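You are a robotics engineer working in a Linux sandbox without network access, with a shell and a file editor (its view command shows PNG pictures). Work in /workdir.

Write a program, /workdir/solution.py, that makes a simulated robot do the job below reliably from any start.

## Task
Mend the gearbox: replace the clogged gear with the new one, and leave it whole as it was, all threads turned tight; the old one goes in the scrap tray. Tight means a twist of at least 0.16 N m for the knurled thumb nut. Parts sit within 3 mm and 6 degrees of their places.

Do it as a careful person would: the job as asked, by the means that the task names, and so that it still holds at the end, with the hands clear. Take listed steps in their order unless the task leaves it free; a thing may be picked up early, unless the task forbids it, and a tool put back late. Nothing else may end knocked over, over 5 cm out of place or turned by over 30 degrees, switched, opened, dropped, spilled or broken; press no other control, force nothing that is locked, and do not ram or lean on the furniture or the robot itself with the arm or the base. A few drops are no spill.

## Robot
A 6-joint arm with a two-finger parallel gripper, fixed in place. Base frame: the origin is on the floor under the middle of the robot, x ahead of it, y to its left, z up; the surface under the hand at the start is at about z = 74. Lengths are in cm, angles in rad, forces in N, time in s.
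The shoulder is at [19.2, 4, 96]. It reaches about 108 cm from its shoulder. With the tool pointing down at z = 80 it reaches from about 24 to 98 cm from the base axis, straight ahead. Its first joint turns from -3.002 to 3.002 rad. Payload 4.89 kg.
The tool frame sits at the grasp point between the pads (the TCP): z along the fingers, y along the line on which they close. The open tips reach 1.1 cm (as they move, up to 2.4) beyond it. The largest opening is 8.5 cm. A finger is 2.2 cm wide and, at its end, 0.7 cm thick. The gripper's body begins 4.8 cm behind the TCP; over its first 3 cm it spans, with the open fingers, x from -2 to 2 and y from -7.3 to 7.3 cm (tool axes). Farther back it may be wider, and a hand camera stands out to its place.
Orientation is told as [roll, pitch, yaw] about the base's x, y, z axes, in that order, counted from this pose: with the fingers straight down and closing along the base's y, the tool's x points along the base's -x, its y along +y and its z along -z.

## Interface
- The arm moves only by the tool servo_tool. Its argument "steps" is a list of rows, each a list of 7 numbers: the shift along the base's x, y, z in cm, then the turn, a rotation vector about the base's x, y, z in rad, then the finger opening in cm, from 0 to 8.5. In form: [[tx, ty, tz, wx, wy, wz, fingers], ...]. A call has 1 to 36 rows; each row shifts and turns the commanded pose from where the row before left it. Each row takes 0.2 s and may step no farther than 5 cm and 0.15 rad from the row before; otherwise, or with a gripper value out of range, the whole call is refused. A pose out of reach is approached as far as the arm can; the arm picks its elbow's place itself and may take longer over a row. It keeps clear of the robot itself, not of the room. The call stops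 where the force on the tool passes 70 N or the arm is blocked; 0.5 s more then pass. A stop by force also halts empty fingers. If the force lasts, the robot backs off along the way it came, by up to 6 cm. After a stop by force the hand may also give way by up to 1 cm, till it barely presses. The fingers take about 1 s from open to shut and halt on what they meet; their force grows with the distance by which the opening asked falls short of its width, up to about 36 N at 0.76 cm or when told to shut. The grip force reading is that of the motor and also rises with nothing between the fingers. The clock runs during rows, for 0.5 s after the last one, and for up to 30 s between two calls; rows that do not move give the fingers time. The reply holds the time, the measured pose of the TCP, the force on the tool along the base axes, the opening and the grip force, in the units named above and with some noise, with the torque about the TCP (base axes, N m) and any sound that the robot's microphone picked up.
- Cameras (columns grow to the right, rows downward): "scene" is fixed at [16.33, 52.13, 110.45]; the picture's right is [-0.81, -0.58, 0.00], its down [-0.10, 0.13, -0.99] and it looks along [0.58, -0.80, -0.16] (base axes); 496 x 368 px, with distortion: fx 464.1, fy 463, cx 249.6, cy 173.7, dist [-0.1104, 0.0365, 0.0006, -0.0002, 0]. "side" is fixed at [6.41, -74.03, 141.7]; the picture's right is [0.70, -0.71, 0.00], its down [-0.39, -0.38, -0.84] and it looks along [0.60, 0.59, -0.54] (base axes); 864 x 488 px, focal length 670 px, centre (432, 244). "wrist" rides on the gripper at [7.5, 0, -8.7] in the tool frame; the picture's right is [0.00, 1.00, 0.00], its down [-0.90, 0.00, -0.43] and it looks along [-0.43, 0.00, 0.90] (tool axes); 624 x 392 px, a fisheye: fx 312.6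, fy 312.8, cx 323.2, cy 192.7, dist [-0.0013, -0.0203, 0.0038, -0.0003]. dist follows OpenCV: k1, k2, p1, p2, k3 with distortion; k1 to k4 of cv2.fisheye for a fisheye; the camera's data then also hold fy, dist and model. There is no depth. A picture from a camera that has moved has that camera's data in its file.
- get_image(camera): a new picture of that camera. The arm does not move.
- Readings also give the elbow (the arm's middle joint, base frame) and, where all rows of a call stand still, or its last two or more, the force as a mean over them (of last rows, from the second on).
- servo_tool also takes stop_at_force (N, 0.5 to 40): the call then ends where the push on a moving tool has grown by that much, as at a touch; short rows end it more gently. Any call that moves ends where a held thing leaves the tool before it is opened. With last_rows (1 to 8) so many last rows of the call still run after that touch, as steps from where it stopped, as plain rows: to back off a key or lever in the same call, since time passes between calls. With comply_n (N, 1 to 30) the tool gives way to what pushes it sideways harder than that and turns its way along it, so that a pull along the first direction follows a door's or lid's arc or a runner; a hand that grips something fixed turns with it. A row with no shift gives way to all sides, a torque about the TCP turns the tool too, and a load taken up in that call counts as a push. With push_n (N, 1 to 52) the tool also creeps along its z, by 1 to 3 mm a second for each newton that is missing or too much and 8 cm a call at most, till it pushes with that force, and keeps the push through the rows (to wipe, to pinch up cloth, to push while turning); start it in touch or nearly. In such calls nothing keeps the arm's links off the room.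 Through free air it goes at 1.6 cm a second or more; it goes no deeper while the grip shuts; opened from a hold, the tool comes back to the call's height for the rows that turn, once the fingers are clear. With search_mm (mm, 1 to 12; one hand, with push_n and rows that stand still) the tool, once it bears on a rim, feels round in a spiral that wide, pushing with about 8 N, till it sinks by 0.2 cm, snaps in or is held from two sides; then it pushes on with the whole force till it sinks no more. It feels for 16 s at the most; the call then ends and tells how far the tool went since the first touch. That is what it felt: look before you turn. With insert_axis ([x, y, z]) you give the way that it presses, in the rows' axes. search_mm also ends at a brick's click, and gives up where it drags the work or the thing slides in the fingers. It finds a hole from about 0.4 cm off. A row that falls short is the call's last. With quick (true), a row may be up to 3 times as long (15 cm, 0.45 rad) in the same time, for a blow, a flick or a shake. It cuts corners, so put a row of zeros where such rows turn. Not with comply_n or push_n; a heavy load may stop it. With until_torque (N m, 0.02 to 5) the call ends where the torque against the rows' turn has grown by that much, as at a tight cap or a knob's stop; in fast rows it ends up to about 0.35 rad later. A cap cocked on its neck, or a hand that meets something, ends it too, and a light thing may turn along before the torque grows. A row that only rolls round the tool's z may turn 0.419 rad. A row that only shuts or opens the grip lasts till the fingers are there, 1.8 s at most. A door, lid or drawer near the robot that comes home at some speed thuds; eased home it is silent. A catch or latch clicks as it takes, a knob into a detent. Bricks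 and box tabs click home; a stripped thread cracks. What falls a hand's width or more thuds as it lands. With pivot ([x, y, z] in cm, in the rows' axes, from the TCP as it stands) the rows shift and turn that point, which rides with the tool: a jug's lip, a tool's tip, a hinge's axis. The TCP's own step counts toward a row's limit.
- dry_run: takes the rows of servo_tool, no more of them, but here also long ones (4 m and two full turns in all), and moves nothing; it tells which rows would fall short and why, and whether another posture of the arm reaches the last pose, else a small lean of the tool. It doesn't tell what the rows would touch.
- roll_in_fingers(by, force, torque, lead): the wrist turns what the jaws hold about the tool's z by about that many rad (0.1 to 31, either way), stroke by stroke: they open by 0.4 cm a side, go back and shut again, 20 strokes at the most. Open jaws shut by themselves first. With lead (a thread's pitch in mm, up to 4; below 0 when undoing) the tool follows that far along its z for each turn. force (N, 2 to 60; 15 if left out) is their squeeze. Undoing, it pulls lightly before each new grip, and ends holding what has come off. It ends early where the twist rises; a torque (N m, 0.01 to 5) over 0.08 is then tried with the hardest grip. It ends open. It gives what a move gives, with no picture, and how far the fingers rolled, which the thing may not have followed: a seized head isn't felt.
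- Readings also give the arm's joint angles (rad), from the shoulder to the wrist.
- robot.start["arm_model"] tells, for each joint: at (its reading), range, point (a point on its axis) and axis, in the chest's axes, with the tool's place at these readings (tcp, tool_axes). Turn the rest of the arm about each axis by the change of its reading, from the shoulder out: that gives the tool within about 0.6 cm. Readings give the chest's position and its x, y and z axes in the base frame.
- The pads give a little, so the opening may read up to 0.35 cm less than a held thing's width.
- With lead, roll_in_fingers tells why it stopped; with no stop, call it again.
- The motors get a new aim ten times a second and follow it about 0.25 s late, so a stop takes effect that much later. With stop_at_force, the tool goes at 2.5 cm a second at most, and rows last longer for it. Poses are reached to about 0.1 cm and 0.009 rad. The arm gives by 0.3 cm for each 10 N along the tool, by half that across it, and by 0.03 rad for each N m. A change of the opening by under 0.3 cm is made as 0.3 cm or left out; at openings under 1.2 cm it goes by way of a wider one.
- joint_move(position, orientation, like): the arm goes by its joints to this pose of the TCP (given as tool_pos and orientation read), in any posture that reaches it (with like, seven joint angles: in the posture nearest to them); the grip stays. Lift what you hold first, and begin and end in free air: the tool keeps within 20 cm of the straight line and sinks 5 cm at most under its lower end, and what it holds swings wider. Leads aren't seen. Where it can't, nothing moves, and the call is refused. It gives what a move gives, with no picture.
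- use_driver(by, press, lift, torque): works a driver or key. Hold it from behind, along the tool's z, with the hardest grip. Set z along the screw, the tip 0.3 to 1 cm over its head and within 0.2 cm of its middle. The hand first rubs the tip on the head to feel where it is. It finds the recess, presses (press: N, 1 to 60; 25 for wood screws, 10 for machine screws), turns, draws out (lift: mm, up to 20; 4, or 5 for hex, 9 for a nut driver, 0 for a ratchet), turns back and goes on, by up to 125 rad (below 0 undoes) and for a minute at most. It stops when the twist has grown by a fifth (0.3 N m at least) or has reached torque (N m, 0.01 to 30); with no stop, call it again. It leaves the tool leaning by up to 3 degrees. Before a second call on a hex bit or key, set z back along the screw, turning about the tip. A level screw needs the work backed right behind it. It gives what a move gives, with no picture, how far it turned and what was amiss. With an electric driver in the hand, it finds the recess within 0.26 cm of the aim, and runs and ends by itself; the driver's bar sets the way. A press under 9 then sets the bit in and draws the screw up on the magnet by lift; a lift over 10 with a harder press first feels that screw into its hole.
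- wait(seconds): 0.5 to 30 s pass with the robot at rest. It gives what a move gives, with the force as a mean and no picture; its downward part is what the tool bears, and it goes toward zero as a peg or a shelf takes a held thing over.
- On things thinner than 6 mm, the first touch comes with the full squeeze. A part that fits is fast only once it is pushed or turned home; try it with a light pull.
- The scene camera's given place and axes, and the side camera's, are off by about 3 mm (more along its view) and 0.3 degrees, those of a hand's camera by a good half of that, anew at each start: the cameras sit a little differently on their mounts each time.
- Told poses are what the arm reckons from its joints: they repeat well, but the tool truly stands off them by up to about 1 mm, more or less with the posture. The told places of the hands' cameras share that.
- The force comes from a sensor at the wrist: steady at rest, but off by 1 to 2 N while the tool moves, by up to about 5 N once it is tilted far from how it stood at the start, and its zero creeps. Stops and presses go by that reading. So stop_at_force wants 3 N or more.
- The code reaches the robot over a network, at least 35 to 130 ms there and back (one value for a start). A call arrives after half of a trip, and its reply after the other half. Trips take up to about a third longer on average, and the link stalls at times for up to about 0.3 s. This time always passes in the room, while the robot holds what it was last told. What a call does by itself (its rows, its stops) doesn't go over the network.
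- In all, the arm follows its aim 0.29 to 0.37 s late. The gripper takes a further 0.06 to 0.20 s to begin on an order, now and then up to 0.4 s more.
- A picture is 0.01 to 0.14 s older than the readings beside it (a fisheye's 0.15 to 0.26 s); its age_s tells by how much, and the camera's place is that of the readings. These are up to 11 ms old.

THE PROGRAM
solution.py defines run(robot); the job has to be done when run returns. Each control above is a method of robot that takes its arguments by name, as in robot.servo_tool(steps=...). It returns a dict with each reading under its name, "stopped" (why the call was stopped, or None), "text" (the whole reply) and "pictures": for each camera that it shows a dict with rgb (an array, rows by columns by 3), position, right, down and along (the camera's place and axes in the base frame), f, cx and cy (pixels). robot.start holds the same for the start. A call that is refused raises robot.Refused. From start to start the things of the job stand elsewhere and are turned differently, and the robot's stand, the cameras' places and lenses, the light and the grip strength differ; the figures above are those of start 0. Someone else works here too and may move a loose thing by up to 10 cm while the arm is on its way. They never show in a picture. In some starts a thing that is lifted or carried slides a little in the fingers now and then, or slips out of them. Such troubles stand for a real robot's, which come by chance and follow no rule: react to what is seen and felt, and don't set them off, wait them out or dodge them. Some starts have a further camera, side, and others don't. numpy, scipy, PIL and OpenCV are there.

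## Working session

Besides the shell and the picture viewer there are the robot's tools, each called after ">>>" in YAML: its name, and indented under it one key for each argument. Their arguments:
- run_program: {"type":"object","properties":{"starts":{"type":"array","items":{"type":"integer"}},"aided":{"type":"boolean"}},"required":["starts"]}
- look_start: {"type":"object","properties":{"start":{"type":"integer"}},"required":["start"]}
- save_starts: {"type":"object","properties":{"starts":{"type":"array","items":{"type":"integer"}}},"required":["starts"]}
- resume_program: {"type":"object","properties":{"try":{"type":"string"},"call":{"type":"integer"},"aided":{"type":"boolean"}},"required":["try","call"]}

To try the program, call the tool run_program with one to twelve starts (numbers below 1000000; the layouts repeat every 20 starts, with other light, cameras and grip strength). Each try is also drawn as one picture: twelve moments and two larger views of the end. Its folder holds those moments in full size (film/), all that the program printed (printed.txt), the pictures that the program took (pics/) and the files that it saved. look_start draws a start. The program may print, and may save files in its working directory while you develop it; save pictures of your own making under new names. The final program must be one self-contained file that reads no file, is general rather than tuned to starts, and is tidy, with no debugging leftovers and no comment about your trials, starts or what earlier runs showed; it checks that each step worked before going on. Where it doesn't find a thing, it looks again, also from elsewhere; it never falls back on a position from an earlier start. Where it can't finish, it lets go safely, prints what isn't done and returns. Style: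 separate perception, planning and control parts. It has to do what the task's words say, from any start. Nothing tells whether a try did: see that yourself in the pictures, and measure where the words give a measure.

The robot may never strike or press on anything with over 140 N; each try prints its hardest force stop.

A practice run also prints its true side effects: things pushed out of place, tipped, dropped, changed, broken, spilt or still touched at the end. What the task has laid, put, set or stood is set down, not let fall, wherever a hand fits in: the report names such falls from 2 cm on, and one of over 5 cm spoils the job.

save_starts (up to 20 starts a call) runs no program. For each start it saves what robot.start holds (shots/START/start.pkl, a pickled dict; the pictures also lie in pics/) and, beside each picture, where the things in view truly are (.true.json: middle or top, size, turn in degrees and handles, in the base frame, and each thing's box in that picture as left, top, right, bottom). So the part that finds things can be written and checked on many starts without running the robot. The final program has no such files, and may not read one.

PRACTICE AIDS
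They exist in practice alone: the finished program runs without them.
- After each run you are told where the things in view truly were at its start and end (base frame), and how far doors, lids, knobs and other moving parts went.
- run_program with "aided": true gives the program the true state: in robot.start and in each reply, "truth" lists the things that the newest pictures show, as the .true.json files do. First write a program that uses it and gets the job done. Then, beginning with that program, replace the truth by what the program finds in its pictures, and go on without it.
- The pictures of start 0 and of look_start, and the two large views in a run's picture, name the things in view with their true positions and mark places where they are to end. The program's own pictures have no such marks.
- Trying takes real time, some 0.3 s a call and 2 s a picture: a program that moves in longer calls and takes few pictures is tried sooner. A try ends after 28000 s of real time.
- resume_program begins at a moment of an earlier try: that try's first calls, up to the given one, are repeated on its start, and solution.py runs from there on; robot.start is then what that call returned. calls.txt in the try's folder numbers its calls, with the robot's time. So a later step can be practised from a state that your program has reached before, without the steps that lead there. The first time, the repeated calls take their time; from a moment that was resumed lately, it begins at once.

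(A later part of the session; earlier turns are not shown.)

```bash
cd /workdir && sed -n 200,700p src/b_view.py
```

```text
IN_FINGERS = (0.3, 0.03, 0.3, 0.003, 0.05, 0.01)
ANYHOW = (0.5, 0.5, 0.5, 0.15, 0.15, 0.15)


def fit_pose(views, body, others, spread=ON_TABLE, axes=np.eye(3), reaches=(6, 4, 2, 2), learn=False):
    """Lays a body's contour on the edges in the views and returns its pose.

    spread tells how far the body may be shifted along and turned about the axes. With learn,
    the camera's mount is fitted too."""
    mount, pivot = views[0].mount, middle_of(body)
    prior = np.concatenate([spread, Mount.SPREAD]) if learn else np.array(spread)
    state = np.concatenate([np.zeros(6), mount.error]) if learn else np.zeros(6)

    def apply(values):
        if learn:
            mount.error = values[6:]
        return shifted(turned(body.pose, axes @ values[3:6], pivot), axes @ values[:3])

    def misfit(values):
        pose = apply(values)
        return np.concatenate(
            [((view.project(transform(pose, contour.points)) - contour.pixels) * contour.normals).sum(1)
             - offset - bright * mount.error[6]
             for view, contour, (offset, _, bright) in zip(views, contours, edges)])

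    for reach in reaches:
        contours = [visible_contour(view, Body(body.shape, apply(state)), others) for view in views]
        edges = [nearest_edges(view, contour, reach) for view, contour in zip(views, contours)]
        # Neighbouring points share their errors, so a whole view counts as few measurements.
        trust = np.concatenate([weight * 150 / (len(weight) + 30) for _, weight, _ in edges])
        residual = misfit(state)
        slopes = np.array([misfit(state + nudge) - residual for nudge in 1e-4 * np.eye(len(state))]) / 1e-4
        step = np.zeros(len(state))
        for scale in reach * np.array([1, 0.7, 0.5, 0.35, 0.3, 0.3]):
            weighted = slopes * trust / (1 + ((residual + step @ slopes) / scale) ** 2)
            step = -np.linalg.solve(weighted @ slopes.T + np.diag(prior ** -2.0),
                                    weighted @ residual + state / prior ** 2)
        state = state + step
    return apply(state)


def edge_support(views, body, others, aside=0):
    """The share of the body's contour that the pictures confirm, or of lines so many pixels aside.

    What is lost in glare counts only half against it."""
    confirmed, expected = 0, 4
    for view in views:
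        contour = visible_contour(view, body, others)
        contour = contour._replace(pixels=contour.pixels + aside * contour.normals)
        offset, weight, _ = nearest_edges(view, contour, 2.5)
        found = (np.abs(offset) < 1.3) & (weight > 0.15)
        lost = ~found & (sample(view.rgb, contour.pixels).min(1) > GLARE)
        confirmed, expected = confirmed + found.sum(), expected + len(found) - 0.5 * lost.sum()
    return float(confirmed / expected)


def stands_out(views, body, others):
    """Whether a body's contour is confirmed far better than by chance, which is high on a fine pattern."""
    chance = np.mean([edge_support(views, body, others, aside) for aside in (-9, -6, 6, 9)])
    return edge_support(views, body, others) > chance + 0.3


def colour_support(views, body, others):
    """The share of the body's coloured area that has its colour in the pictures."""
    agreeing = []
    for view in views:
        pixels = view.pixels_round(transform(body.pose, body.shape.hull))
        _, paint, owner = view.cast(pixels, [body, *others])
        agreeing += [view.masks[colour][y, x]
                     for (x, y), colour in zip(pixels[owner == 0], paint[owner == 0] % END_FACE)
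                     if colour in view.masks]
    return float(np.sum(agreeing) / (len(agreeing) + 4))


Sighting = namedtuple("Sighting", "pose edges colour")


def sighting(views, body, others, **options):
    """The body's pose as fitted to the views, with the evidence for it."""
    body = Body(body.shape, fit_pose(views, body, others, **options))
    return Sighting(body.pose, edge_support(views, body, others), colour_support(views, body, others))


def convincing(seen):
    return seen is not None and seen.edges > 0.55 and seen.colour > 0.3


def merit(seen):
    return seen.edges + 0.3 * seen.colour


def polished(views, shape, seen, others, spread=ON_TABLE):
    """Fits a sighting anew from a few pixels off to each side for as long as that improves it."""
    step = 6 * length(seen.pose[:3, 3] - views[0].eye) / views[0].focal[0]
    while 0.3 < seen.edges < 0.85:
        rival = max((sighting(views, Body(shape, shifted(seen.pose, (x, y, 0))), others, spread=spread)
                     for x, y in ((step, 0), (-step, 0), (0, step), (0, -step))), key=merit)
        if merit(rival) < merit(seen) + 0.03:
            break
        seen = rival
    return seen


def patches(mask, thinnest, gap):
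    """The pixels of each patch in a mask; thin streaks are left out, and gaps are bridged."""
    mask = cv2.morphologyEx(mask.astype(np.uint8), cv2.MORPH_OPEN, disc(max(3, int(thinnest) | 1)))
    labels = ndimage.label(ndimage.maximum_filter(mask, int(gap) | 1))[0] * mask
    found = [np.argwhere(labels[window] == label)[:, ::-1] + (window[1].start, window[0].start)
             for label, window in enumerate(ndimage.find_objects(labels), 1)]
    return [pixels for pixels in found if len(pixels) > 12]


def bulk(region, radius):
    """A region without whatever is too narrow for a disc of this radius."""
    return ndimage.distance_transform_edt(ndimage.distance_transform_edt(region) <= radius) <= radius


def resting_points(view, pixel, height, others, level):
    """Where along a pixel's ray a thing of this middle height may rest: on a body, and on the table."""
    line = np.linspace(view.eye, view.on_level(pixel, level + height), 150)
    gaps = clearance(line, others)
    return [*line[gaps < height][:1], *line[-1:][[gaps.min() > -0.2]]]


def suspects(view, shape, paint, others, level):
    """The points at which the view shows an unexplained patch of the paint that suits the shape."""
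    mask = view.masks[paint] & ~view.explained(others)
    mask[mask] = view.shows(np.argwhere(mask)[:, ::-1])
    size = length(shape.size)
    span = size * view.focal[0] / (view.eye[2] - level)
    jutting = mask & ~bulk(~bulk(view.masks[TABLE] & ~mask, 0.25 * span), 0.5 * span)
    found = []
    for pixels in patches(mask, 0, 0.25 * span) + patches(mask, 0.12 * span, 0) + patches(jutting, 0.2 * span, 0):
        for point in resting_points(view, pixels.mean(0), shape.centre[2], others, level):
            extent = length(np.ptp(view.on_level(pixels, point[2]), axis=0))
            if 0.3 * size < extent < 2 * size and all(length(point - other) > 0.4 * size for other in found):
                found.append(point)
    return found


class Matcher:
    """Slides pictures of a shape over the edges and the paint that the views show round a point."""

    SPAN, REACH = 17, 14  # in cells, to each side: the shape's picture, and how far it slides

    def __init__(self, views, shape, paint, others, level, point):
        self.shape, self.paint, self.level, self.point = shape, paint, level, point
        self.cell = length(shape.size) / 30
        steps = self.cell * np.arange(-self.REACH, self.REACH + 1)
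        self.shifts = np.array(list(product(steps, steps, steps if len(views) > 1 else [0])))
        self.windows = [self.window(view, others) for view in views]

    def window(self, view, others):
        """A view's evidence on a grid of cells, the rays for the shape's picture and each shift's cell."""
        centre, reach = view.project(self.point), self.REACH
        stride = self.cell * view.focal[0] / length(self.point - view.eye)
        steps = stride * np.arange(-self.SPAN - reach, self.SPAN + reach + 1)
        pixels = centre + np.dstack(np.meshgrid(steps, steps))
        colour = np.where(view.masks[self.paint], 0.25 * ~view.explained(others), -0.15)
        evidence = np.dstack([2 * stride * view.edges, colour]).astype(np.float32)
        evidence = sample(cv2.GaussianBlur(evidence, (0, 0), 0.8 * stride), pixels) * view.shows(pixels)[..., None]
        inner = pixels[reach:-reach, reach:-reach].reshape(-1, 2)
        cells = np.round((view.project(self.point + self.shifts) - centre) / stride).astype(int)
        return view.eye, view.rays(inner), view.cast(inner, others)[0], evidence, np.clip(cells + reach, 0, 2 * reach)

    def match(self, attitude):
        """The best score of the shape in this attitude, and its pose then."""
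        pose = shifted(attitude, self.point - transform(attitude, self.shape.centre))
        sunk = self.level - bottom_of(Body(self.shape, pose)) - self.shifts[:, 2]
        side, scores = 2 * self.SPAN + 1, -50 * np.maximum(sunk / self.cell - 1, 0)
        for eye, rays, hidden_from, evidence, cells in self.windows:
            depth, paint, solid = self.shape.cast(transform(inverse(pose), eye), rays @ pose[:3, :3])
            sharp = self.shape.sharp[solid] & (paint != BORE)
            layers = np.c_[paint % END_FACE == self.paint, paint == BORE, sharp, sharp & (paint >= END_FACE)]
            layers = (layers & (depth < hidden_from)[:, None]).reshape(side, side, -1).astype(np.float32)
            outline = edge_field(layers[..., 1:].copy())
            fits = cv2.matchTemplate(evidence, np.dstack([outline, layers[..., 0]]), cv2.TM_CCORR)
            scores = scores + fits[cells[:, 1], cells[:, 0]] - 0.15 * np.linalg.norm(outline, axis=2).sum()
        return scores.max(), shifted(pose, self.shifts[scores.argmax()])

    def swung(self, match):
        """The best match that small turns lead to from this one."""
        for angle in (0.2, 0.2, 0.1):
            for turn in angle * np.vstack([np.eye(3), -np.eye(3)]):
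                match = max(match, self.match(turned(match[1], turn)), key=score_of)
        return match


def score_of(match):
    return match[0]


def best_of(matches, count):
    return sorted(matches, key=score_of)[-count:]


def seen_on_table(view, shape, paint, attitudes, level, others, point):
    """The best sighting of a shape that stands upright on the table near the point, or None."""
    matcher = Matcher([view], shape, paint, others, level, np.array([*point[:2], level + shape.centre[2]]))
    seen = [sighting([view], Body(shape, pose), others) for _, pose in best_of(map(matcher.match, attitudes), 5)]
    seen = [polished([view], shape, candidate, others) for candidate in sorted(seen, key=merit)[-2:]]
    return max(filter(convincing, seen), key=merit, default=None)


def settled(kind, pose, level):
    """The pose in which the part rests on the level, if it is close to this one; or else None."""
    shape, axis = kind.shape, pose[:3, 2]
    lean = min(np.abs(kind.leans), key=lambda lean: abs(lean - tilt_of(pose)))
    rest = turned(pose, (lean - tilt_of(pose)) * unit(np.cross(UP, axis) + 1e-9))
    rest = resting(Body(shape, rest), (*transform(pose, shape.centre)[:2], level))
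    close = abs(lean - tilt_of(pose)) < 0.25 and abs(bottom_of(Body(shape, pose)) - level) < 0.5
    return rest if close else None


def overlap(body, others):
    """The share of a body that lies inside the others."""
    return (clearance(transform(body.pose, body.shape.filling), others) < -0.05).mean()


def supported(body, others, level):
    """Whether a body neither floats nor sinks into the table or into the others."""
    height, gaps = bottom_of(body) - level, clearance(transform(body.pose, body.shape.skeleton[::3]), others)
    return height > -0.35 and min(height, gaps.min()) < 0.6 and overlap(body, others) < 0.1


def seen_anyhow(views, kind, level, others, point):
    """The best sighting of a part that lies near the point in any way and on anything, or None."""
    shape = kind.shape
    for _ in range(2):
        matcher = Matcher(views, shape, kind.paint, others, level, point)
        matches = [matcher.match(attitude)
                   for attitude in attitudes(kind.leans, kind.symmetry) + any_attitudes(kind.symmetry)]
        top_score, pose = max(matches, key=score_of)
        point = transform(pose, shape.centre)
        if length(point - matcher.point) < 1.2:
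            break

    def worth(seen):
        return (seen.edges + 0.5 * matcher.match(seen.pose)[0] / max(top_score, 1)
                - 3 * overlap(Body(shape, seen.pose), others))

    seen = []
    for quarters in range(3 if HALF in kind.leans else 2):  # a small gear is the same upside down
        alike = [match for match in matches if round(tilt_of(match[1]) / QUARTER) == quarters]
        seen += [sighting(views, Body(shape, matcher.swung(match)[1]), others, spread=ANYHOW)
                 for match in best_of(alike, 4)]
    seen = [polished(views, shape, candidate, others, ANYHOW) for candidate in sorted(seen, key=worth)[-3:]]
    rests = [settled(kind, candidate.pose, level) for candidate in seen]
    rests = [sighting(views, Body(shape, pose), others) for pose in rests if pose is not None]
    ranked = [(worth(candidate) + bonus, candidate) for group, bonus in ((seen, 0), (rests, 0.1))
              for candidate in filter(convincing, group) for body in [Body(shape, candidate.pose)]
              if supported(body, others, level) and stands_out(views, body, others)]
    return max(ranked, key=score_of, default=(0, None))[1]


class TableMap:
    """Where bare table was last seen, and where it was ever seen."""

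    CELL, STEEPEST, TALLEST = 0.5, 1.8, 28

    def __init__(self):
        self.cells = np.moveaxis(np.mgrid[10:110:self.CELL, -85:70:self.CELL], 0, -1)
        self.bare = np.zeros(self.cells.shape[:2], bool)
        self.ever_bare = self.bare.copy()
        self.skyline = np.full(self.bare.shape, self.TALLEST)

    def update(self, view, level, bodies):
        points = np.dstack([self.cells, np.full(self.bare.shape, level)])
        pixels = view.project(points)
        seen = view.shows(pixels) & (np.linalg.norm(points - view.eye, axis=2) < 2 * (view.eye[2] - level))
        hidden = np.zeros_like(seen)
        hidden[seen] = np.isfinite(view.cast(pixels[seen], bodies)[0])
        seen &= ~ndimage.binary_dilation(hidden, iterations=3)
        columns, rows = np.round(np.where(seen[..., None], pixels, 0)).astype(int).transpose(2, 0, 1)
        bare, doubtful = view.masks[TABLE][rows, columns], view.rgb[rows, columns, 1] > GLARE
        if np.sum(doubtful & seen) > 0.3 * np.sum(seen):
            # In so much glare paper looks like the table, but for its print: only wide blank areas count.
            marked = (ndimage.maximum_filter(np.linalg.norm(view.edges, axis=2), 5)[rows, columns] > 0.965) | ~bare
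            doubtful = bare & ~bulk(~(marked & seen), 6 / self.CELL)
        self.bare = np.where(seen & ~doubtful, bare, self.bare)
        self.ever_bare |= self.bare
        self.skyline = self.bound_heights()

    def bound_heights(self):
        """How high things may stand: nothing on the open table, and ever more the farther from it."""
        labels, _ = ndimage.label(ndimage.binary_opening(self.ever_bare, np.ones((3, 3))))
        table = labels == np.bincount(labels.ravel(), minlength=2)[1:].argmax() + 1
        holes, _ = ndimage.label(~table)
        table |= (np.bincount(holes.ravel()) * self.CELL ** 2 < 400)[holes]
        return np.minimum(ndimage.distance_transform_edt(~table) * self.CELL * self.STEEPEST, self.TALLEST)

    def room(self):
        """The distance of each cell from the nearest one that isn't known to be bare."""
        specks_removed = ndimage.binary_opening(~self.bare, np.ones((2, 2)))
        return ndimage.distance_transform_edt(np.pad(~specks_removed, 1))[1:-1, 1:-1] * self.CELL

    def under(self, points):
        """The indices of the cells under the points."""
        index = np.round((np.asarray(points)[..., :2] - self.cells[0, 0]) / self.CELL).astype(int)
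        return tuple(np.clip(index, 0, np.array(self.bare.shape) - 1).T)

    def covered_share(self, points):
        """The share of the points that lie over something other than bare table."""
        return 1 - self.bare[self.under(points)].mean()
```

```bash
cd /workdir && sed -n 1,420p src/c_plan.py
```

```text
# ======================================================================================
# Planning
# ======================================================================================

class Part:
    """A thing of the job and what is known of where it is."""

    def __init__(self, name, kind, seat=None, mounted=False):
        self.name, self.kind, self.mounted = name, kind, mounted
        self.seat = None if seat is None else pose_of(seat)
        self.pose = None        # where it lies loose, if that is known
        self.placed = None      # where it last left the hand
        self.last_place = None  # where to begin looking for it

    def at(self, pose):
        return Body(self.kind.shape, pose)

    @property
    def middle(self):
        return middle_of(self.at(self.pose))

    @property
    def upright(self):
        return tilt_of(self.pose) < 0.03

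    def lies_as_placed(self, pose):
        """Whether a measured pose agrees with the one, known more exactly, in which it was set down."""
        return (self.placed is not None and length((pose - self.placed)[:3, 3]) < 0.17
                and length(turn_between(self.placed, pose)) < 0.02)

    def keep_direction(self):
        """Of two poses that look alike, takes the one nearer to that in which the part left the hand."""
        if self.kind.symmetry == 2 and self.placed is not None and self.pose[:3, 0] @ self.placed[:3, 0] < 0:
            self.pose = self.pose @ level_pose(0, 0, 0, HALF)


class Scene:
    """The table, the gearbox and the parts, as far as they are known."""

    def __init__(self):
        self.level = NOMINAL_TABLE
        self.frame = None
        self.stack = [Part(name, kind, seat, mounted=True) for name, kind, seat in STACK]
        self.new_gear = Part("new gear", NEW_GEAR_KIND, STACK[0][2])
        self.tray = Part("scrap tray", TRAY_KIND)
        self.parts = [*self.stack, self.new_gear, self.tray]
        self.held, self.grasp = None, None
        self.map = TableMap()

    def seat_of(self, part):
        return self.frame @ part.seat

    def gearbox_shape(self, without=None):
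        return assembly(tuple(part for part in self.parts if part.mounted and part is not without))

    def is_parked(self, part):
        """Whether a loose part stands upright on the table, out of the way of the work."""
        return (part.upright and abs(part.pose[2, 3] - self.level) < 0.3
                and length((part.pose - self.frame)[:2, 3]) > 13)

    def is_in_tray(self, part):
        x, y, z = transform(inverse(self.tray.pose), part.middle)
        return abs(x) < 4.1 and abs(y) < 5.1 and z < 2.2

    def bodies(self, without=None):
        """Everything of known place but the part named."""
        gearbox = [] if self.frame is None else [Body(self.gearbox_shape(without), self.frame)]
        return gearbox + [part.at(part.pose) for part in self.parts
                          if part.pose is not None and part is not without]


@lru_cache(maxsize=None)
def assembly(parts):
    return joined([Body(FRAME, np.eye(4))] + [part.at(part.seat) for part in parts])


def upright_tool(position, heading=0.0):
    return level_pose(*position, heading) @ FINGERS_DOWN


def heading_of(tool):
    """The hand's yaw, taken from the line on which the fingers close."""
    return np.arctan2(-tool[0, 1], tool[1, 1])


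def bearing_of(tool):
    """About where the arm's first joint stands for this pose of the tool."""
    x, y, _ = transform(tool, (0, 0, -WRIST_DEPTH)) - SHOULDER
    return np.arctan2(y, x) - np.arcsin(min(1, ARM_OFFSET / np.hypot(x, y)))


def wrist_axes(tool):
    """The axes of the arm's fourth and fifth joint for this pose of the tool."""
    side = level_pose(0, 0, 0, bearing_of(tool))[:3, 1]
    return side, unit(np.cross(side, tool[:3, 2]))


def roll_of(tool):
    """About where the arm's last joint stands for this pose of the tool."""
    x, y, _ = wrist_axes(tool)[1] @ tool[:3, :3]
    return np.arctan2(-y, x)


def wrist_joints(tool):
    """The places of the arm's last three joints, from the hand back."""
    side, link = wrist_axes(tool)
    return transform(tool, (0, 0, -WRIST_DEPTH)) + np.cumsum([0 * UP, WRIST_LINK * link, -ARM_OFFSET * side], 0)


def within_reach(tool):
    last, _, first = wrist_joints(tool)
    return length(last[:2]) > 32 and 21 < length(first - SHOULDER) < 80.8


def overhead(scene, tool, height=TRAVEL_HEIGHT):
    """The pose raised to this height over the table; at the end of the reach as low as the travel height."""
    for height in [*np.arange(height, TRAVEL_HEIGHT, -1), TRAVEL_HEIGHT]:
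        above = raised(tool, max(0, scene.level + height - tool[2, 3]))
        if within_reach(above):
            break
    return above


def arm_allows(scene, tool):
    """Whether the arm can come down to the pose without folding its wrist or rolling it too far."""
    return (within_reach(tool) and within_reach(overhead(scene, tool))
            and wrist_axes(tool)[0] @ tool[:3, 2] > -0.7 and abs(roll_of(tool)) < 2.8)


def arm_bodies(tool, opening):
    """The hand and the arm's last joints at this pose of the tool."""
    return ([Body(hand_shape(opening), tool), Body(WRIST, tool)]
            + [Body(JOINT, pose_of(joint)) for joint in wrist_joints(tool)])


def gap_between(first, second):
    """The least distance of two bodies, up to 4 cm; below zero where they overlap."""
    gap = 4.0
    if 2 * length(middle_of(first) - middle_of(second)) < length(first.shape.size) + length(second.shape.size) + 8:
        for probe, solid in ((first, second), (second, first)):
            points = transform(inverse(solid.pose) @ probe.pose, probe.shape.skeleton[::3])
            points = points[(np.abs(points - solid.shape.centre) < solid.shape.size / 2 + 4).all(1)]
            gap = solid.shape.distances(points).min(initial=gap)
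    return gap


def over_table(scene, tool, width):
    """Whether the hand stays off the table, both shut to this width and a little open."""
    return all(bottom_of(Body(shape, tool)) > scene.level + margin
               for shape, margin in ((hand_shape(width), 0.08), (hand_shape(width + SLACK), 0.03), (WRIST, 1.0)))


def over_skyline(scene, body):
    """Whether the body stays over whatever may stand beyond the open table."""
    points = transform(body.pose, body.shape.skeleton[::9])
    skyline = scene.map.skyline[scene.map.under(points)]
    return (points[:, 2] > scene.level + skyline + np.minimum(skyline, 1.5) + (body.shape is JOINT)).all()


def along_pads(tool):
    """The steepest way up on which the pads don't move towards or away from what is between them."""
    return unit(UP - tool[2, 1] * tool[:3, 1])


def way_is_clear(scene, tool, opening, obstacles, margin, along=UP):
    """Whether the hand can sink to this pose, at the last along a line, with a margin to the obstacles."""
    way = [shifted(tool, shift) for shift in (0 * UP, 2 * along, 4 * along, 4 * along + 3 * UP)]
    return (arm_allows(scene, tool)
            and all(over_skyline(scene, body) for body in arm_bodies(tool, opening))
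            and all(gap_between(body, obstacle) >= margin for pose in way
                    for body in arm_bodies(pose, opening) for obstacle in obstacles))


def awkwardness(scene, tool, preferred=0.0):
    """Grows with the hand's turn from the preferred heading and its reach over unknown things."""
    outskirts = transform(tool, [(x, y, -6) for x in (-2, 2, 6, 10) for y in (-8, -4, 0, 4, 8)])
    return abs(wrap(heading_of(tool) - preferred)) + 2 * scene.map.covered_share(outskirts)


def plan_look(scene, spot, heights, preferred=0.0):
    """The lowest pose from which the camera sees the spot between the open fingers, or None.

    Where it can't stand upright over the spot, the hand leans towards the robot or away from it."""
    back = unit(np.cross(spot - SHOULDER, UP))
    for lean, height in product((0, 0.35, -0.35, 0.7), heights):
        poses = [turned(upright_tool(spot + height * UP, preferred + turn), lean * back, spot)
                 for turn in np.arange(-4, 5) * 0.26]
        for tool in sorted(poses, key=lambda pose: awkwardness(scene, pose, preferred)):
            if way_is_clear(scene, tool, OPEN, scene.bodies(), 1.0):
                return tool
    return None


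# tool: the hand's pose. grip: the part's pose in the tool frame. width: the part's width
# between the pads. opening: of the fingers on their way to it and from it.
Grasp = namedtuple("Grasp", "tool grip width opening")


def grasp_of(pose, tool, width, slack=SLACK):
    return Grasp(tool, inverse(tool) @ pose, width, round(width + slack, 2))


def usual_grasp(kind, pose, yaw, slack=SLACK):
    """The grasp from above on an upright part, turned against it by this yaw."""
    hold = kind.holds[0]
    return grasp_of(pose, pose @ upright_tool((*hold.point[:2], kind.height), yaw), hold.width, slack)


def first_clear(scene, part, grasps):
    """The first of the grasps that the hand can reach; roomy ones go before tight ones."""
    obstacles = scene.bodies(without=part)
    for margin in (0.7, 0.25, 0.03):
        for grasp in grasps:
            if way_is_clear(scene, grasp.tool, grasp.opening, obstacles, margin):
                return grasp
    return None


def plan_upright_grasp(scene, part):
    """The usual grasp on a loose part; one that isn't round is taken as it came off, if that can be."""
    count = 32 if part.kind.holds[0].axis is None else 2
    grasps = [(usual_grasp(part.kind, part.pose, 2 * np.pi * step / count, slack),
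               2.0 * (slack < 1) + 3.0 * (count == 2) * step)
              for step in range(count) for slack in (SLACK, 0.5)]
    grasps.sort(key=lambda entry: awkwardness(scene, entry[0].tool) + entry[1])
    return first_clear(scene, part, [grasp for grasp, _ in grasps])


def closing_lines(pose, hold):
    """The directions, not far from level, in which the fingers can close on a hold."""
    if hold.axis is not None:
        return [side * pose[:3, hold.axis] for side in (-1, 1) if abs(pose[2, hold.axis]) < 0.72]
    level = unit(np.cross(UP, pose[:3, 2]) + 1e-9 * pose[:3, 0])
    lines = [Rotation.from_rotvec(step * np.pi / 8 * pose[:3, 2]).apply(level) for step in range(16)]
    return [line for line in lines if abs(line[2]) < 0.3]


def free_grasps(scene, part):
    """All grasps of a part as it lies that stay off the table, each with its cost."""
    found = []
    for rank, hold in enumerate(part.kind.holds):
        for line in closing_lines(part.pose, hold):
            down = unit(line[2] * line - UP)
            steepest = pose_of(transform(part.pose, hold.point))
            steepest[:3, :3] = np.array([np.cross(line, down), line, down]).T
            for pitch, across, bite in product(np.arange(-4, 5) * np.pi / 12, (0, -0.5, 0.5, -0.9, 0.9),
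                                               (0.7, 0.45, 0.2)):
                tool = steepest @ pose_of(turn=(0, pitch, 0)) @ pose_of((across, 0, bite - tip_reach(hold.width)))
                if over_table(scene, tool, hold.width):
                    cost = (0.1 * rank + 0.5 * pitch ** 2 + 0.8 * across ** 2 - 1.5 * bite + abs(line[2])
                            + 0.1 * abs(heading_of(tool)))
                    found.append((cost, grasp_of(part.pose, tool, hold.width)))
    return found


def touches_only_hold(part, grasp):
    hand, along = hand_shape(round(grasp.width + 0.4, 2)), along_pads(grasp.tool)
    return all(gap_between(Body(hand, shifted(grasp.tool, distance * along)), part.at(part.pose)) > 0.08
               for distance in (0, 0.7, 1.5))


def reachable(scene, part, plans):
    """Of plans (cost, grasp, ...) for a part, those whose grasp the hand can reach, best first."""
    obstacles, plans = scene.bodies(without=part), sorted(plans, key=score_of)
    for margin, slack in ((0.5, SLACK), (0.1, 0.6)):
        for _, grasp, *rest in plans[:1500]:
            grasp = grasp._replace(opening=round(grasp.width + slack, 2))
            if (touches_only_hold(part, grasp)
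                    and way_is_clear(scene, grasp.tool, grasp.opening, obstacles, margin, along_pads(grasp.tool))):
                yield grasp, *rest


def tips_upright(shape, attitude):
    """Whether a part that is let go in this attitude, or a little steeper, sinks onto its foot."""
    axis, weight = unit(np.cross(attitude[:3, 2], UP)), shape.filling.mean(0)
    poses = [turned(attitude, angle * axis) for angle in np.linspace(-0.1, tilt_of(attitude), 10)]
    return (np.diff([transform(pose, weight)[2] - bottom_of(Body(shape, pose)) for pose in poses]) < 0).all()


def turnings(scene, part):
    """Plans (cost, grasp, attitude) to take a part and set it down upright, or nearer to that."""
    tilt, plans = tilt_of(part.pose), []
    for cost, grasp in free_grasps(scene, part):
        line = grasp.tool[:3, 1]
        upturned = tilt > 2.8
        for axis in (line, -line) if upturned else (unit(np.cross(part.pose[:3, 2], UP) + 1e-9),):
            start = turned(part.pose, -lean_of(part.pose)) if upturned else part.pose
            for landing in [landing for landing in part.kind.landings if landing == 0 or landing < tilt - 0.3]:
                attitude = turned(start, ((HALF if upturned else tilt) - landing) * axis)
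                tool = resting(part.at(attitude), (0, 0, scene.level)) @ inverse(grasp.grip)
                lean = HALF - tilt_of(tool)
                if (lean < 1.35 and over_table(scene, tool, grasp.width)
                        and (landing in part.kind.leans or tips_upright(part.kind.shape, attitude))):
                    plans.append((cost + landing + 0.5 * lean ** 2, grasp, attitude))
    return plans


def plan_drag(scene, part):
    """A pose at which the shut fingertips press on a part, and a shift that draws it into the open."""
    obstacles = scene.bodies(without=part)

    def room(shift):
        bodies = [part.at(shifted(part.pose, share * shift)) for share in (0.1, 0.3, 0.6, 1)]
        return (sum(min(gap_between(body, obstacle) for obstacle in obstacles) for body in bodies)
                - scene.map.skyline[scene.map.under(part.middle + 2 * shift)])

    shift = max((level_pose(0, 0, 0, step * np.pi / 6)[:3, 0] * 7 for step in range(12)), key=room)
    for heading in sorted(np.arange(-6, 7) * np.pi / 8, key=abs):
        tool = upright_tool(part.middle + (tip_reach(0) + 0.4) * UP, heading)
        if all(way_is_clear(scene, shifted(tool, share * shift), 0, obstacles, 0.1) for share in (0, 0.5, 1)):
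            return tool, shift
    return None


def seated_tool(scene, part, grip):
    """The hand's pose at which the part, so gripped, sits in its seat."""
    symmetry, preferred = part.kind.symmetry, yaw_of(scene.frame) + part.kind.seat_yaw
    tools = [scene.seat_of(part) @ level_pose(0, 0, 0, 2 * np.pi * step / symmetry) @ inverse(grip)
             for step in range(symmetry)]
    return min(tools, key=lambda tool: abs(wrap(heading_of(tool) - preferred)))


def plan_parking(scene, part, grasp, attitude, headings=(0,), distance=15):
    """The hand's pose at which the part rests in this attitude on a free spot of the table, with
    the hand at the first of the headings that is possible; or None."""
    cells, obstacles = scene.map.cells.reshape(-1, 2), scene.bodies(without=part)
    offset = cells - scene.frame[:2, 3]
    cost = np.linalg.norm(offset, axis=1) + 2 * np.maximum(offset[:, 0] + 3, 0)
    in_reach = (np.linalg.norm(cells, axis=1) > 44) & (np.linalg.norm(offset, axis=1) > distance)
    for spare in (4.5, 3.0, 1.5):
        room = length(part.kind.shape.size[:2]) / 2 + spare
        spots = np.flatnonzero(in_reach & (scene.map.room().ravel() > room + 1.0))
        spots = spots[clearance(np.c_[cells[spots], np.full(len(spots), scene.level + 0.7)], obstacles) > room]
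        for heading, index in product(headings, spots[np.argsort(cost[spots])][:2000:10]):
            pose = turned(attitude, (heading - heading_of(attitude @ inverse(grasp.grip))) * UP)
            tool = resting(part.at(pose), (*cells[index], scene.level)) @ inverse(grasp.grip)
            if way_is_clear(scene, tool, grasp.opening, obstacles, 1.0):
                return tool
    return None


def spiral(radii):
    """Sideways offsets to try in turn: none, then rings of these radii."""
    yield np.zeros(3)
    for radius in radii:
        count = int(np.ceil(2 * np.pi * radius / 0.19))
        for angle in 2 * np.pi * np.arange(count) / count:
            yield radius * np.array([np.cos(angle), np.sin(angle), 0])


def crossing_height(scene, start, target):
    """How high over the table the hand, with what it holds, can cross between two poses."""
    height = TRAVEL_HEIGHT
    if scene.held and min(map(tilt_of, (scene.grasp.grip, start, target))) < 3.0:
        height += max(0, 0.85 * length(scene.held.kind.shape.size) - 3)
    skyline = scene.map.skyline[scene.map.under(np.linspace(start[:3, 3], target[:3, 3], 30))].max()
    return max(height, min(skyline + 10, scene.map.TALLEST + 4))


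def viewpoints(scene, centre):
    """Poses from which to look for something near the centre: from over it, then from around it.

    Where the hand has no room, the pose is None."""
    for height, radius, count in ((20, 0, 1), (22, 11, 5), (33, 24, 6)):
        for angle in 1 + np.arange(count) * 2 * np.pi / count:
            spot = np.array([*centre[:2], scene.level]) + radius * np.array([np.cos(angle), np.sin(angle), 0])
            spot[:2] *= np.clip(length(spot[:2]), 40, 84) / length(spot[:2])
            yield plan_look(scene, spot, (height, 33))
```

```bash
cd /workdir && sed -n 168,205p runs/070_start814/calls.txt | cut -c1-200; python3 -c "
import cv2,numpy as np
ims=[cv2.imread(f'runs/070_start814/pics/{n}_wrist.png') for n in (179,185,188,193)]
cv2.imwrite('/tmp/v.png',np.vstack([np.hstack(ims[:2]),np.hstack(ims[2:])]))"
```

```text
168 370.3 s servo_tool
169 371.6 s servo_tool
170 372.6 s servo_tool
171 373.9 s servo_tool
172 374.8 s servo_tool
173 374.9 s get_image
174 376.5 s servo_tool
175 378.0 s servo_tool
176 380.8 s servo_tool
177 383.0 s servo_tool
178 385.1 s servo_tool
179 387.3 s servo_tool
180 388.6 s servo_tool
181 390.1 s servo_tool
182 390.2 s get_image
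183 392.4 s servo_tool
184 395.3 s servo_tool
185 396.6 s servo_tool
186 401.3 s servo_tool
187 402.8 s servo_tool
188 404.1 s servo_tool
189 404.2 s get_image
190 407.4 s servo_tool
191 408.9 s servo_tool
192 413.9 s servo_tool
193 416.0 s servo_tool
194 418.1 s servo_tool
195 420.3 s servo_tool
196 421.6 s servo_tool
197 424.1 s servo_tool
198 425.6 s servo_tool
199 427.7 s servo_tool
200 427.8 s get_image
201 430.0 s servo_tool
202 434.9 s servo_tool
203 436.2 s servo_tool
204 441.1 s servo_tool
205 442.4 s servo_tool
```

View /tmp/v.png

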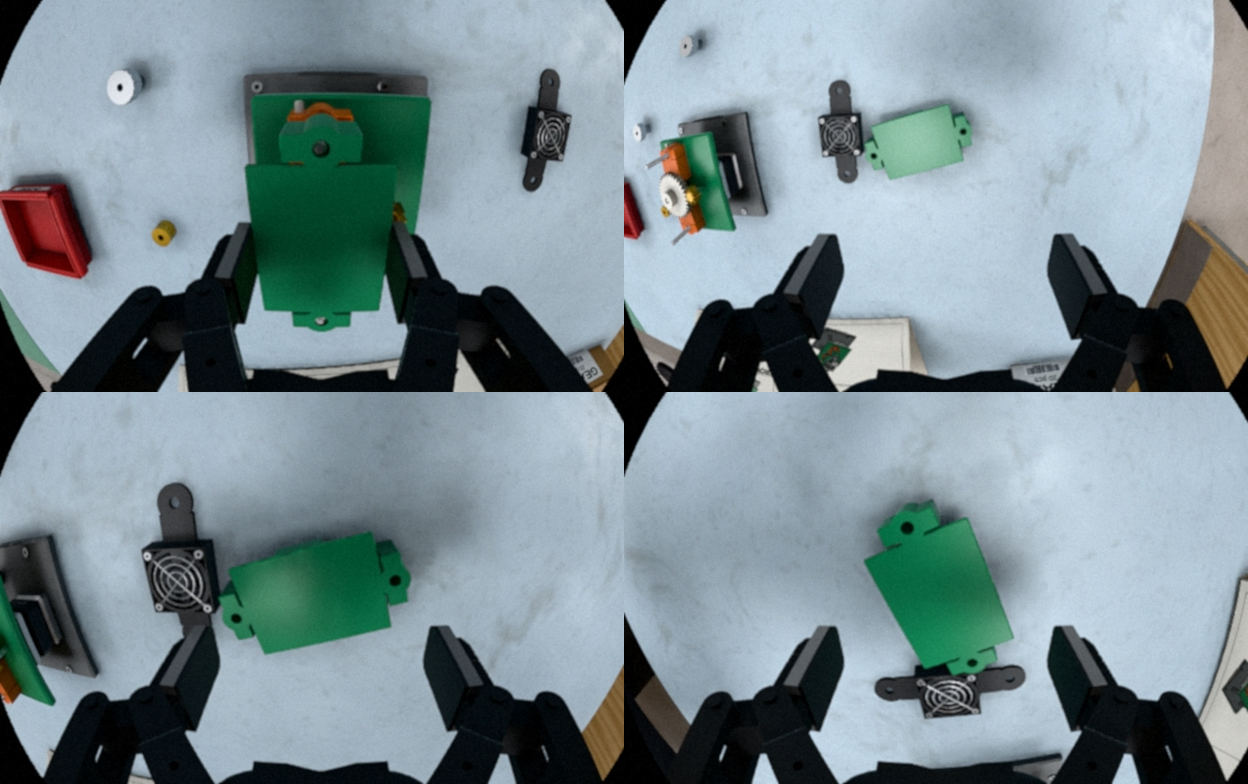

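```bash
cd /workdir && python3 -c "
import cv2,numpy as np,glob
fs=sorted(glob.glob('runs/070_start814/pics/*_wrist.png'))
fs=[f for f in fs if 270<=int(f.split('/')[-1][:3])<=330]
ims=[cv2.putText(cv2.resize(cv2.imread(f),(312,196)),f.split('/')[-1][:3],(5,20),0,.7,(0,0,255),2) for f in fs]
while len(ims)%4: ims.append(ims[0]*0)
cv2.imwrite('/tmp/v.png',np.vstack([np.hstack(ims[i:i+4]) for i in range(0,len(ims),4)]))"
```

```text
(no output)
```

View /tmp/v.png

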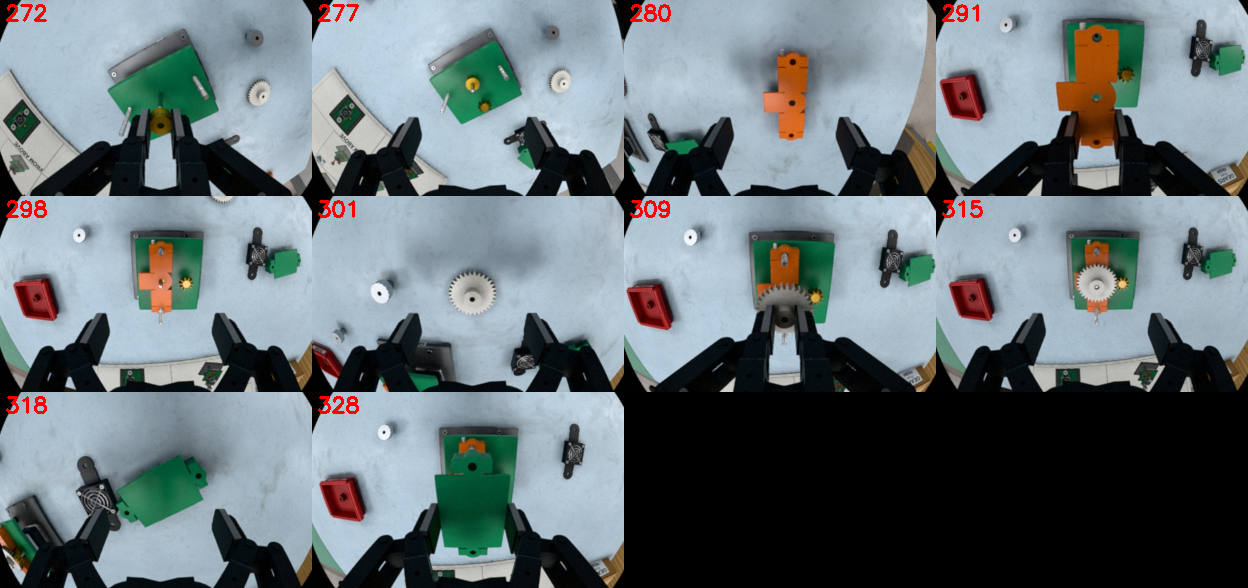

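```bash
cd /workdir && python3 -c "
import cv2,numpy as np
ims=[cv2.imread(f'runs/070_start814/pics/{n}_wrist.png')[90:350,215:425] for n in (179,328)]
ims=[cv2.resize(np.clip(i*1.5,0,255).astype(np.uint8),None,fx=3,fy=3,interpolation=cv2.INTER_CUBIC) for i in ims]
cv2.imwrite('/tmp/v.png',np.hstack(ims))"
```

```text
(no output)
```

View /tmp/v.png

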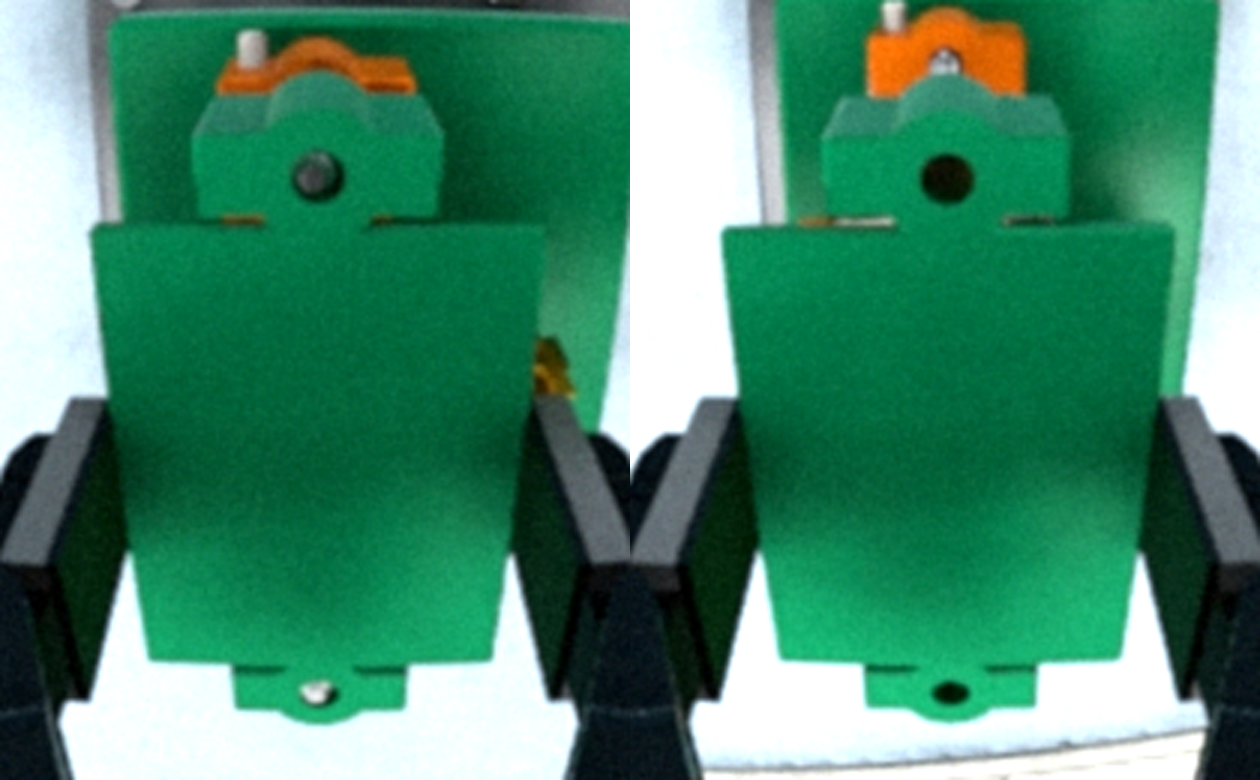

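```bash
cd /workdir && cat src/d_arm.py
```

```text
# ======================================================================================
# Control
# ======================================================================================

class Setback(Exception):
    """A step went wrong, but another attempt may succeed."""


class Dropped(Setback):
    """The part has left the fingers."""


class OutOfReach(Setback):
    """The arm couldn't get to its goal and has gone back."""


class Failure(Exception):
    """The job can't go on."""


class Arm:
    """Moves the hand to poses. The robot takes steps, so this keeps count of its aim."""

    ROLL_LIMIT = 2.85

    def __init__(self, robot):
        self.robot, self.reading = robot, robot.start
        self.aim, self.opening = self.pose, OPEN
        self.held_width, self.idle_twist = None, 0.0

    @property
    def pose(self):
        turn = Rotation.from_euler("xyz", self.reading["orientation"]).as_rotvec()
        return pose_of(self.reading["tool_pos"], turn) @ FINGERS_DOWN

    @property
    def height(self):
        return self.reading["tool_pos"][2]

    @property
    def roll(self):
        return self.reading["joint angles"][-1]

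    @property
    def width(self):
        return self.reading["gripper_width"]

    @property
    def twist(self):
        """The torque with which a thread resists being tightened."""
        return self.reading["ft_torque"][2] - self.idle_twist

    def rows_along(self, poses):
        return [[float(value) for value in (*(end - start)[:3, 3], *turn_between(start, end), self.opening)]
                for start, end in zip([self.aim, *poses], poses)]

    def follow(self, poses, **stops):
        """Runs through the poses, one a row, and tells whether something stopped the hand."""
        for first in range(0, len(poses), 36):
            batch = poses[first:first + 36]
            self.reading = self.robot.servo_tool(steps=self.rows_along(batch), **stops)
            self.aim = batch[-1]
            stopped = bool(self.reading["stopped"])
            if stopped:
                self.settle_aim()
            if self.held_width and (self.width < self.held_width - 0.6 or self.reports_loss()):
                self.held_width = None
                raise Dropped("it slipped out of the fingers")
            if stopped:
                return True
        return False

    def reports_loss(self):
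        return "left the tool" in (self.reading["stopped"] or "")

    def settle_aim(self):
        """After a touch the aim is where the hand stands, at least in height."""
        self.aim = raised(self.aim, self.height - self.aim[2, 3])
        if length((self.pose - self.aim)[:3, 3]) > 0.2 or length(turn_between(self.aim, self.pose)) > 0.03:
            self.aim = self.pose

    def path_to(self, target, step):
        """Poses on the straight way to the target; the wrist turns the way that its range allows."""
        start, shift = self.aim, (target - self.aim)[:3, 3]
        leans = np.array([lean_of(start), lean_of(target)])
        upright = turned(start, -leans[0])
        swing = wrap(heading_of(turned(target, -leans[1])) - heading_of(upright))
        roll = self.roll + bearing_of(target) - bearing_of(start) - swing
        swing += 2 * np.pi * np.round((roll - roll_of(target)) / (2 * np.pi))
        count = int(1.3 * max(length(shift) / step, (abs(swing) + length(leans[1] - leans[0])) / 0.14)) + 1
        shares = np.arange(1, count + 1) / count
        shares -= 0.28 * np.sin(2 * np.pi * shares) / (2 * np.pi)
        return [shifted(turned(turned(upright, share * swing * UP), (1 - share, share) @ leans), share * shift)
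                for share in shares]

    def move(self, target, step=3.0):
        """A move through free air that ends at rest; if it falls short, the hand goes back."""
        start = self.aim
        if self.follow(self.path_to(target, step) + [target] * 2):
            raise Setback(f"the hand was stopped on its way ({self.reading['stopped']})")
        # The hand lands a little off its aim at random, so only a share of the miss is believed.
        miss = (self.pose - self.aim)[:3, 3]
        share = 0.3 if length(miss) < 0.25 else 1.0
        self.aim = shifted(turned(self.aim, share * turn_between(self.aim, self.pose)), share * miss)
        if length(miss) > 1.0:
            self.aim = self.pose
            self.follow(self.path_to(start, step))
            raise OutOfReach("the arm fell short of its goal")

    def feel(self, height, force, step=0.15, along=UP):
        """Moves up or down a line to a height and tells whether it met that force on the way."""
        way = (height - self.aim[2, 3]) / along[2] * along
        count = int(length(way) / step) + 1
        return self.follow([shifted(self.aim, way * (row + 1) / count) for row in range(count)],
                           stop_at_force=force)

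    def spin(self, angle, shift=0 * UP, **stops):
        """Turns the hand about the vertical and tells whether a torque stopped it."""
        count = int(abs(angle) / 0.4) + 1
        stopped = self.follow([shifted(turned(self.aim, share * angle * UP), share * shift)
                               for share in np.arange(1, count + 1) / count], **stops)
        if stopped:
            self.aim = self.pose
        return stopped

    def open(self, opening):
        """Opens the fingers, and takes the torque that is left as the sensor's creeping zero."""
        self.opening, self.held_width = opening, None
        self.follow([self.aim])
        self.settle_aim()
        self.idle_twist = self.reading["ft_torque"][2]

    def grip(self, width):
        """Shuts the fingers on something of about this width."""
        self.opening = 0.0
        self.follow([self.aim])
        if self.reading["gripper_force"] < 10 or self.width > width + 0.25:
            self.follow([self.aim] * 4)
        if not -0.4 < self.width - width < 0.25:
            raise Setback(f"the fingers shut to {self.width} cm instead of {width} cm")
        self.held_width = self.width

    def picture(self):
        return self.robot.get_image(camera="wrist")["pictures"]["wrist"]
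```

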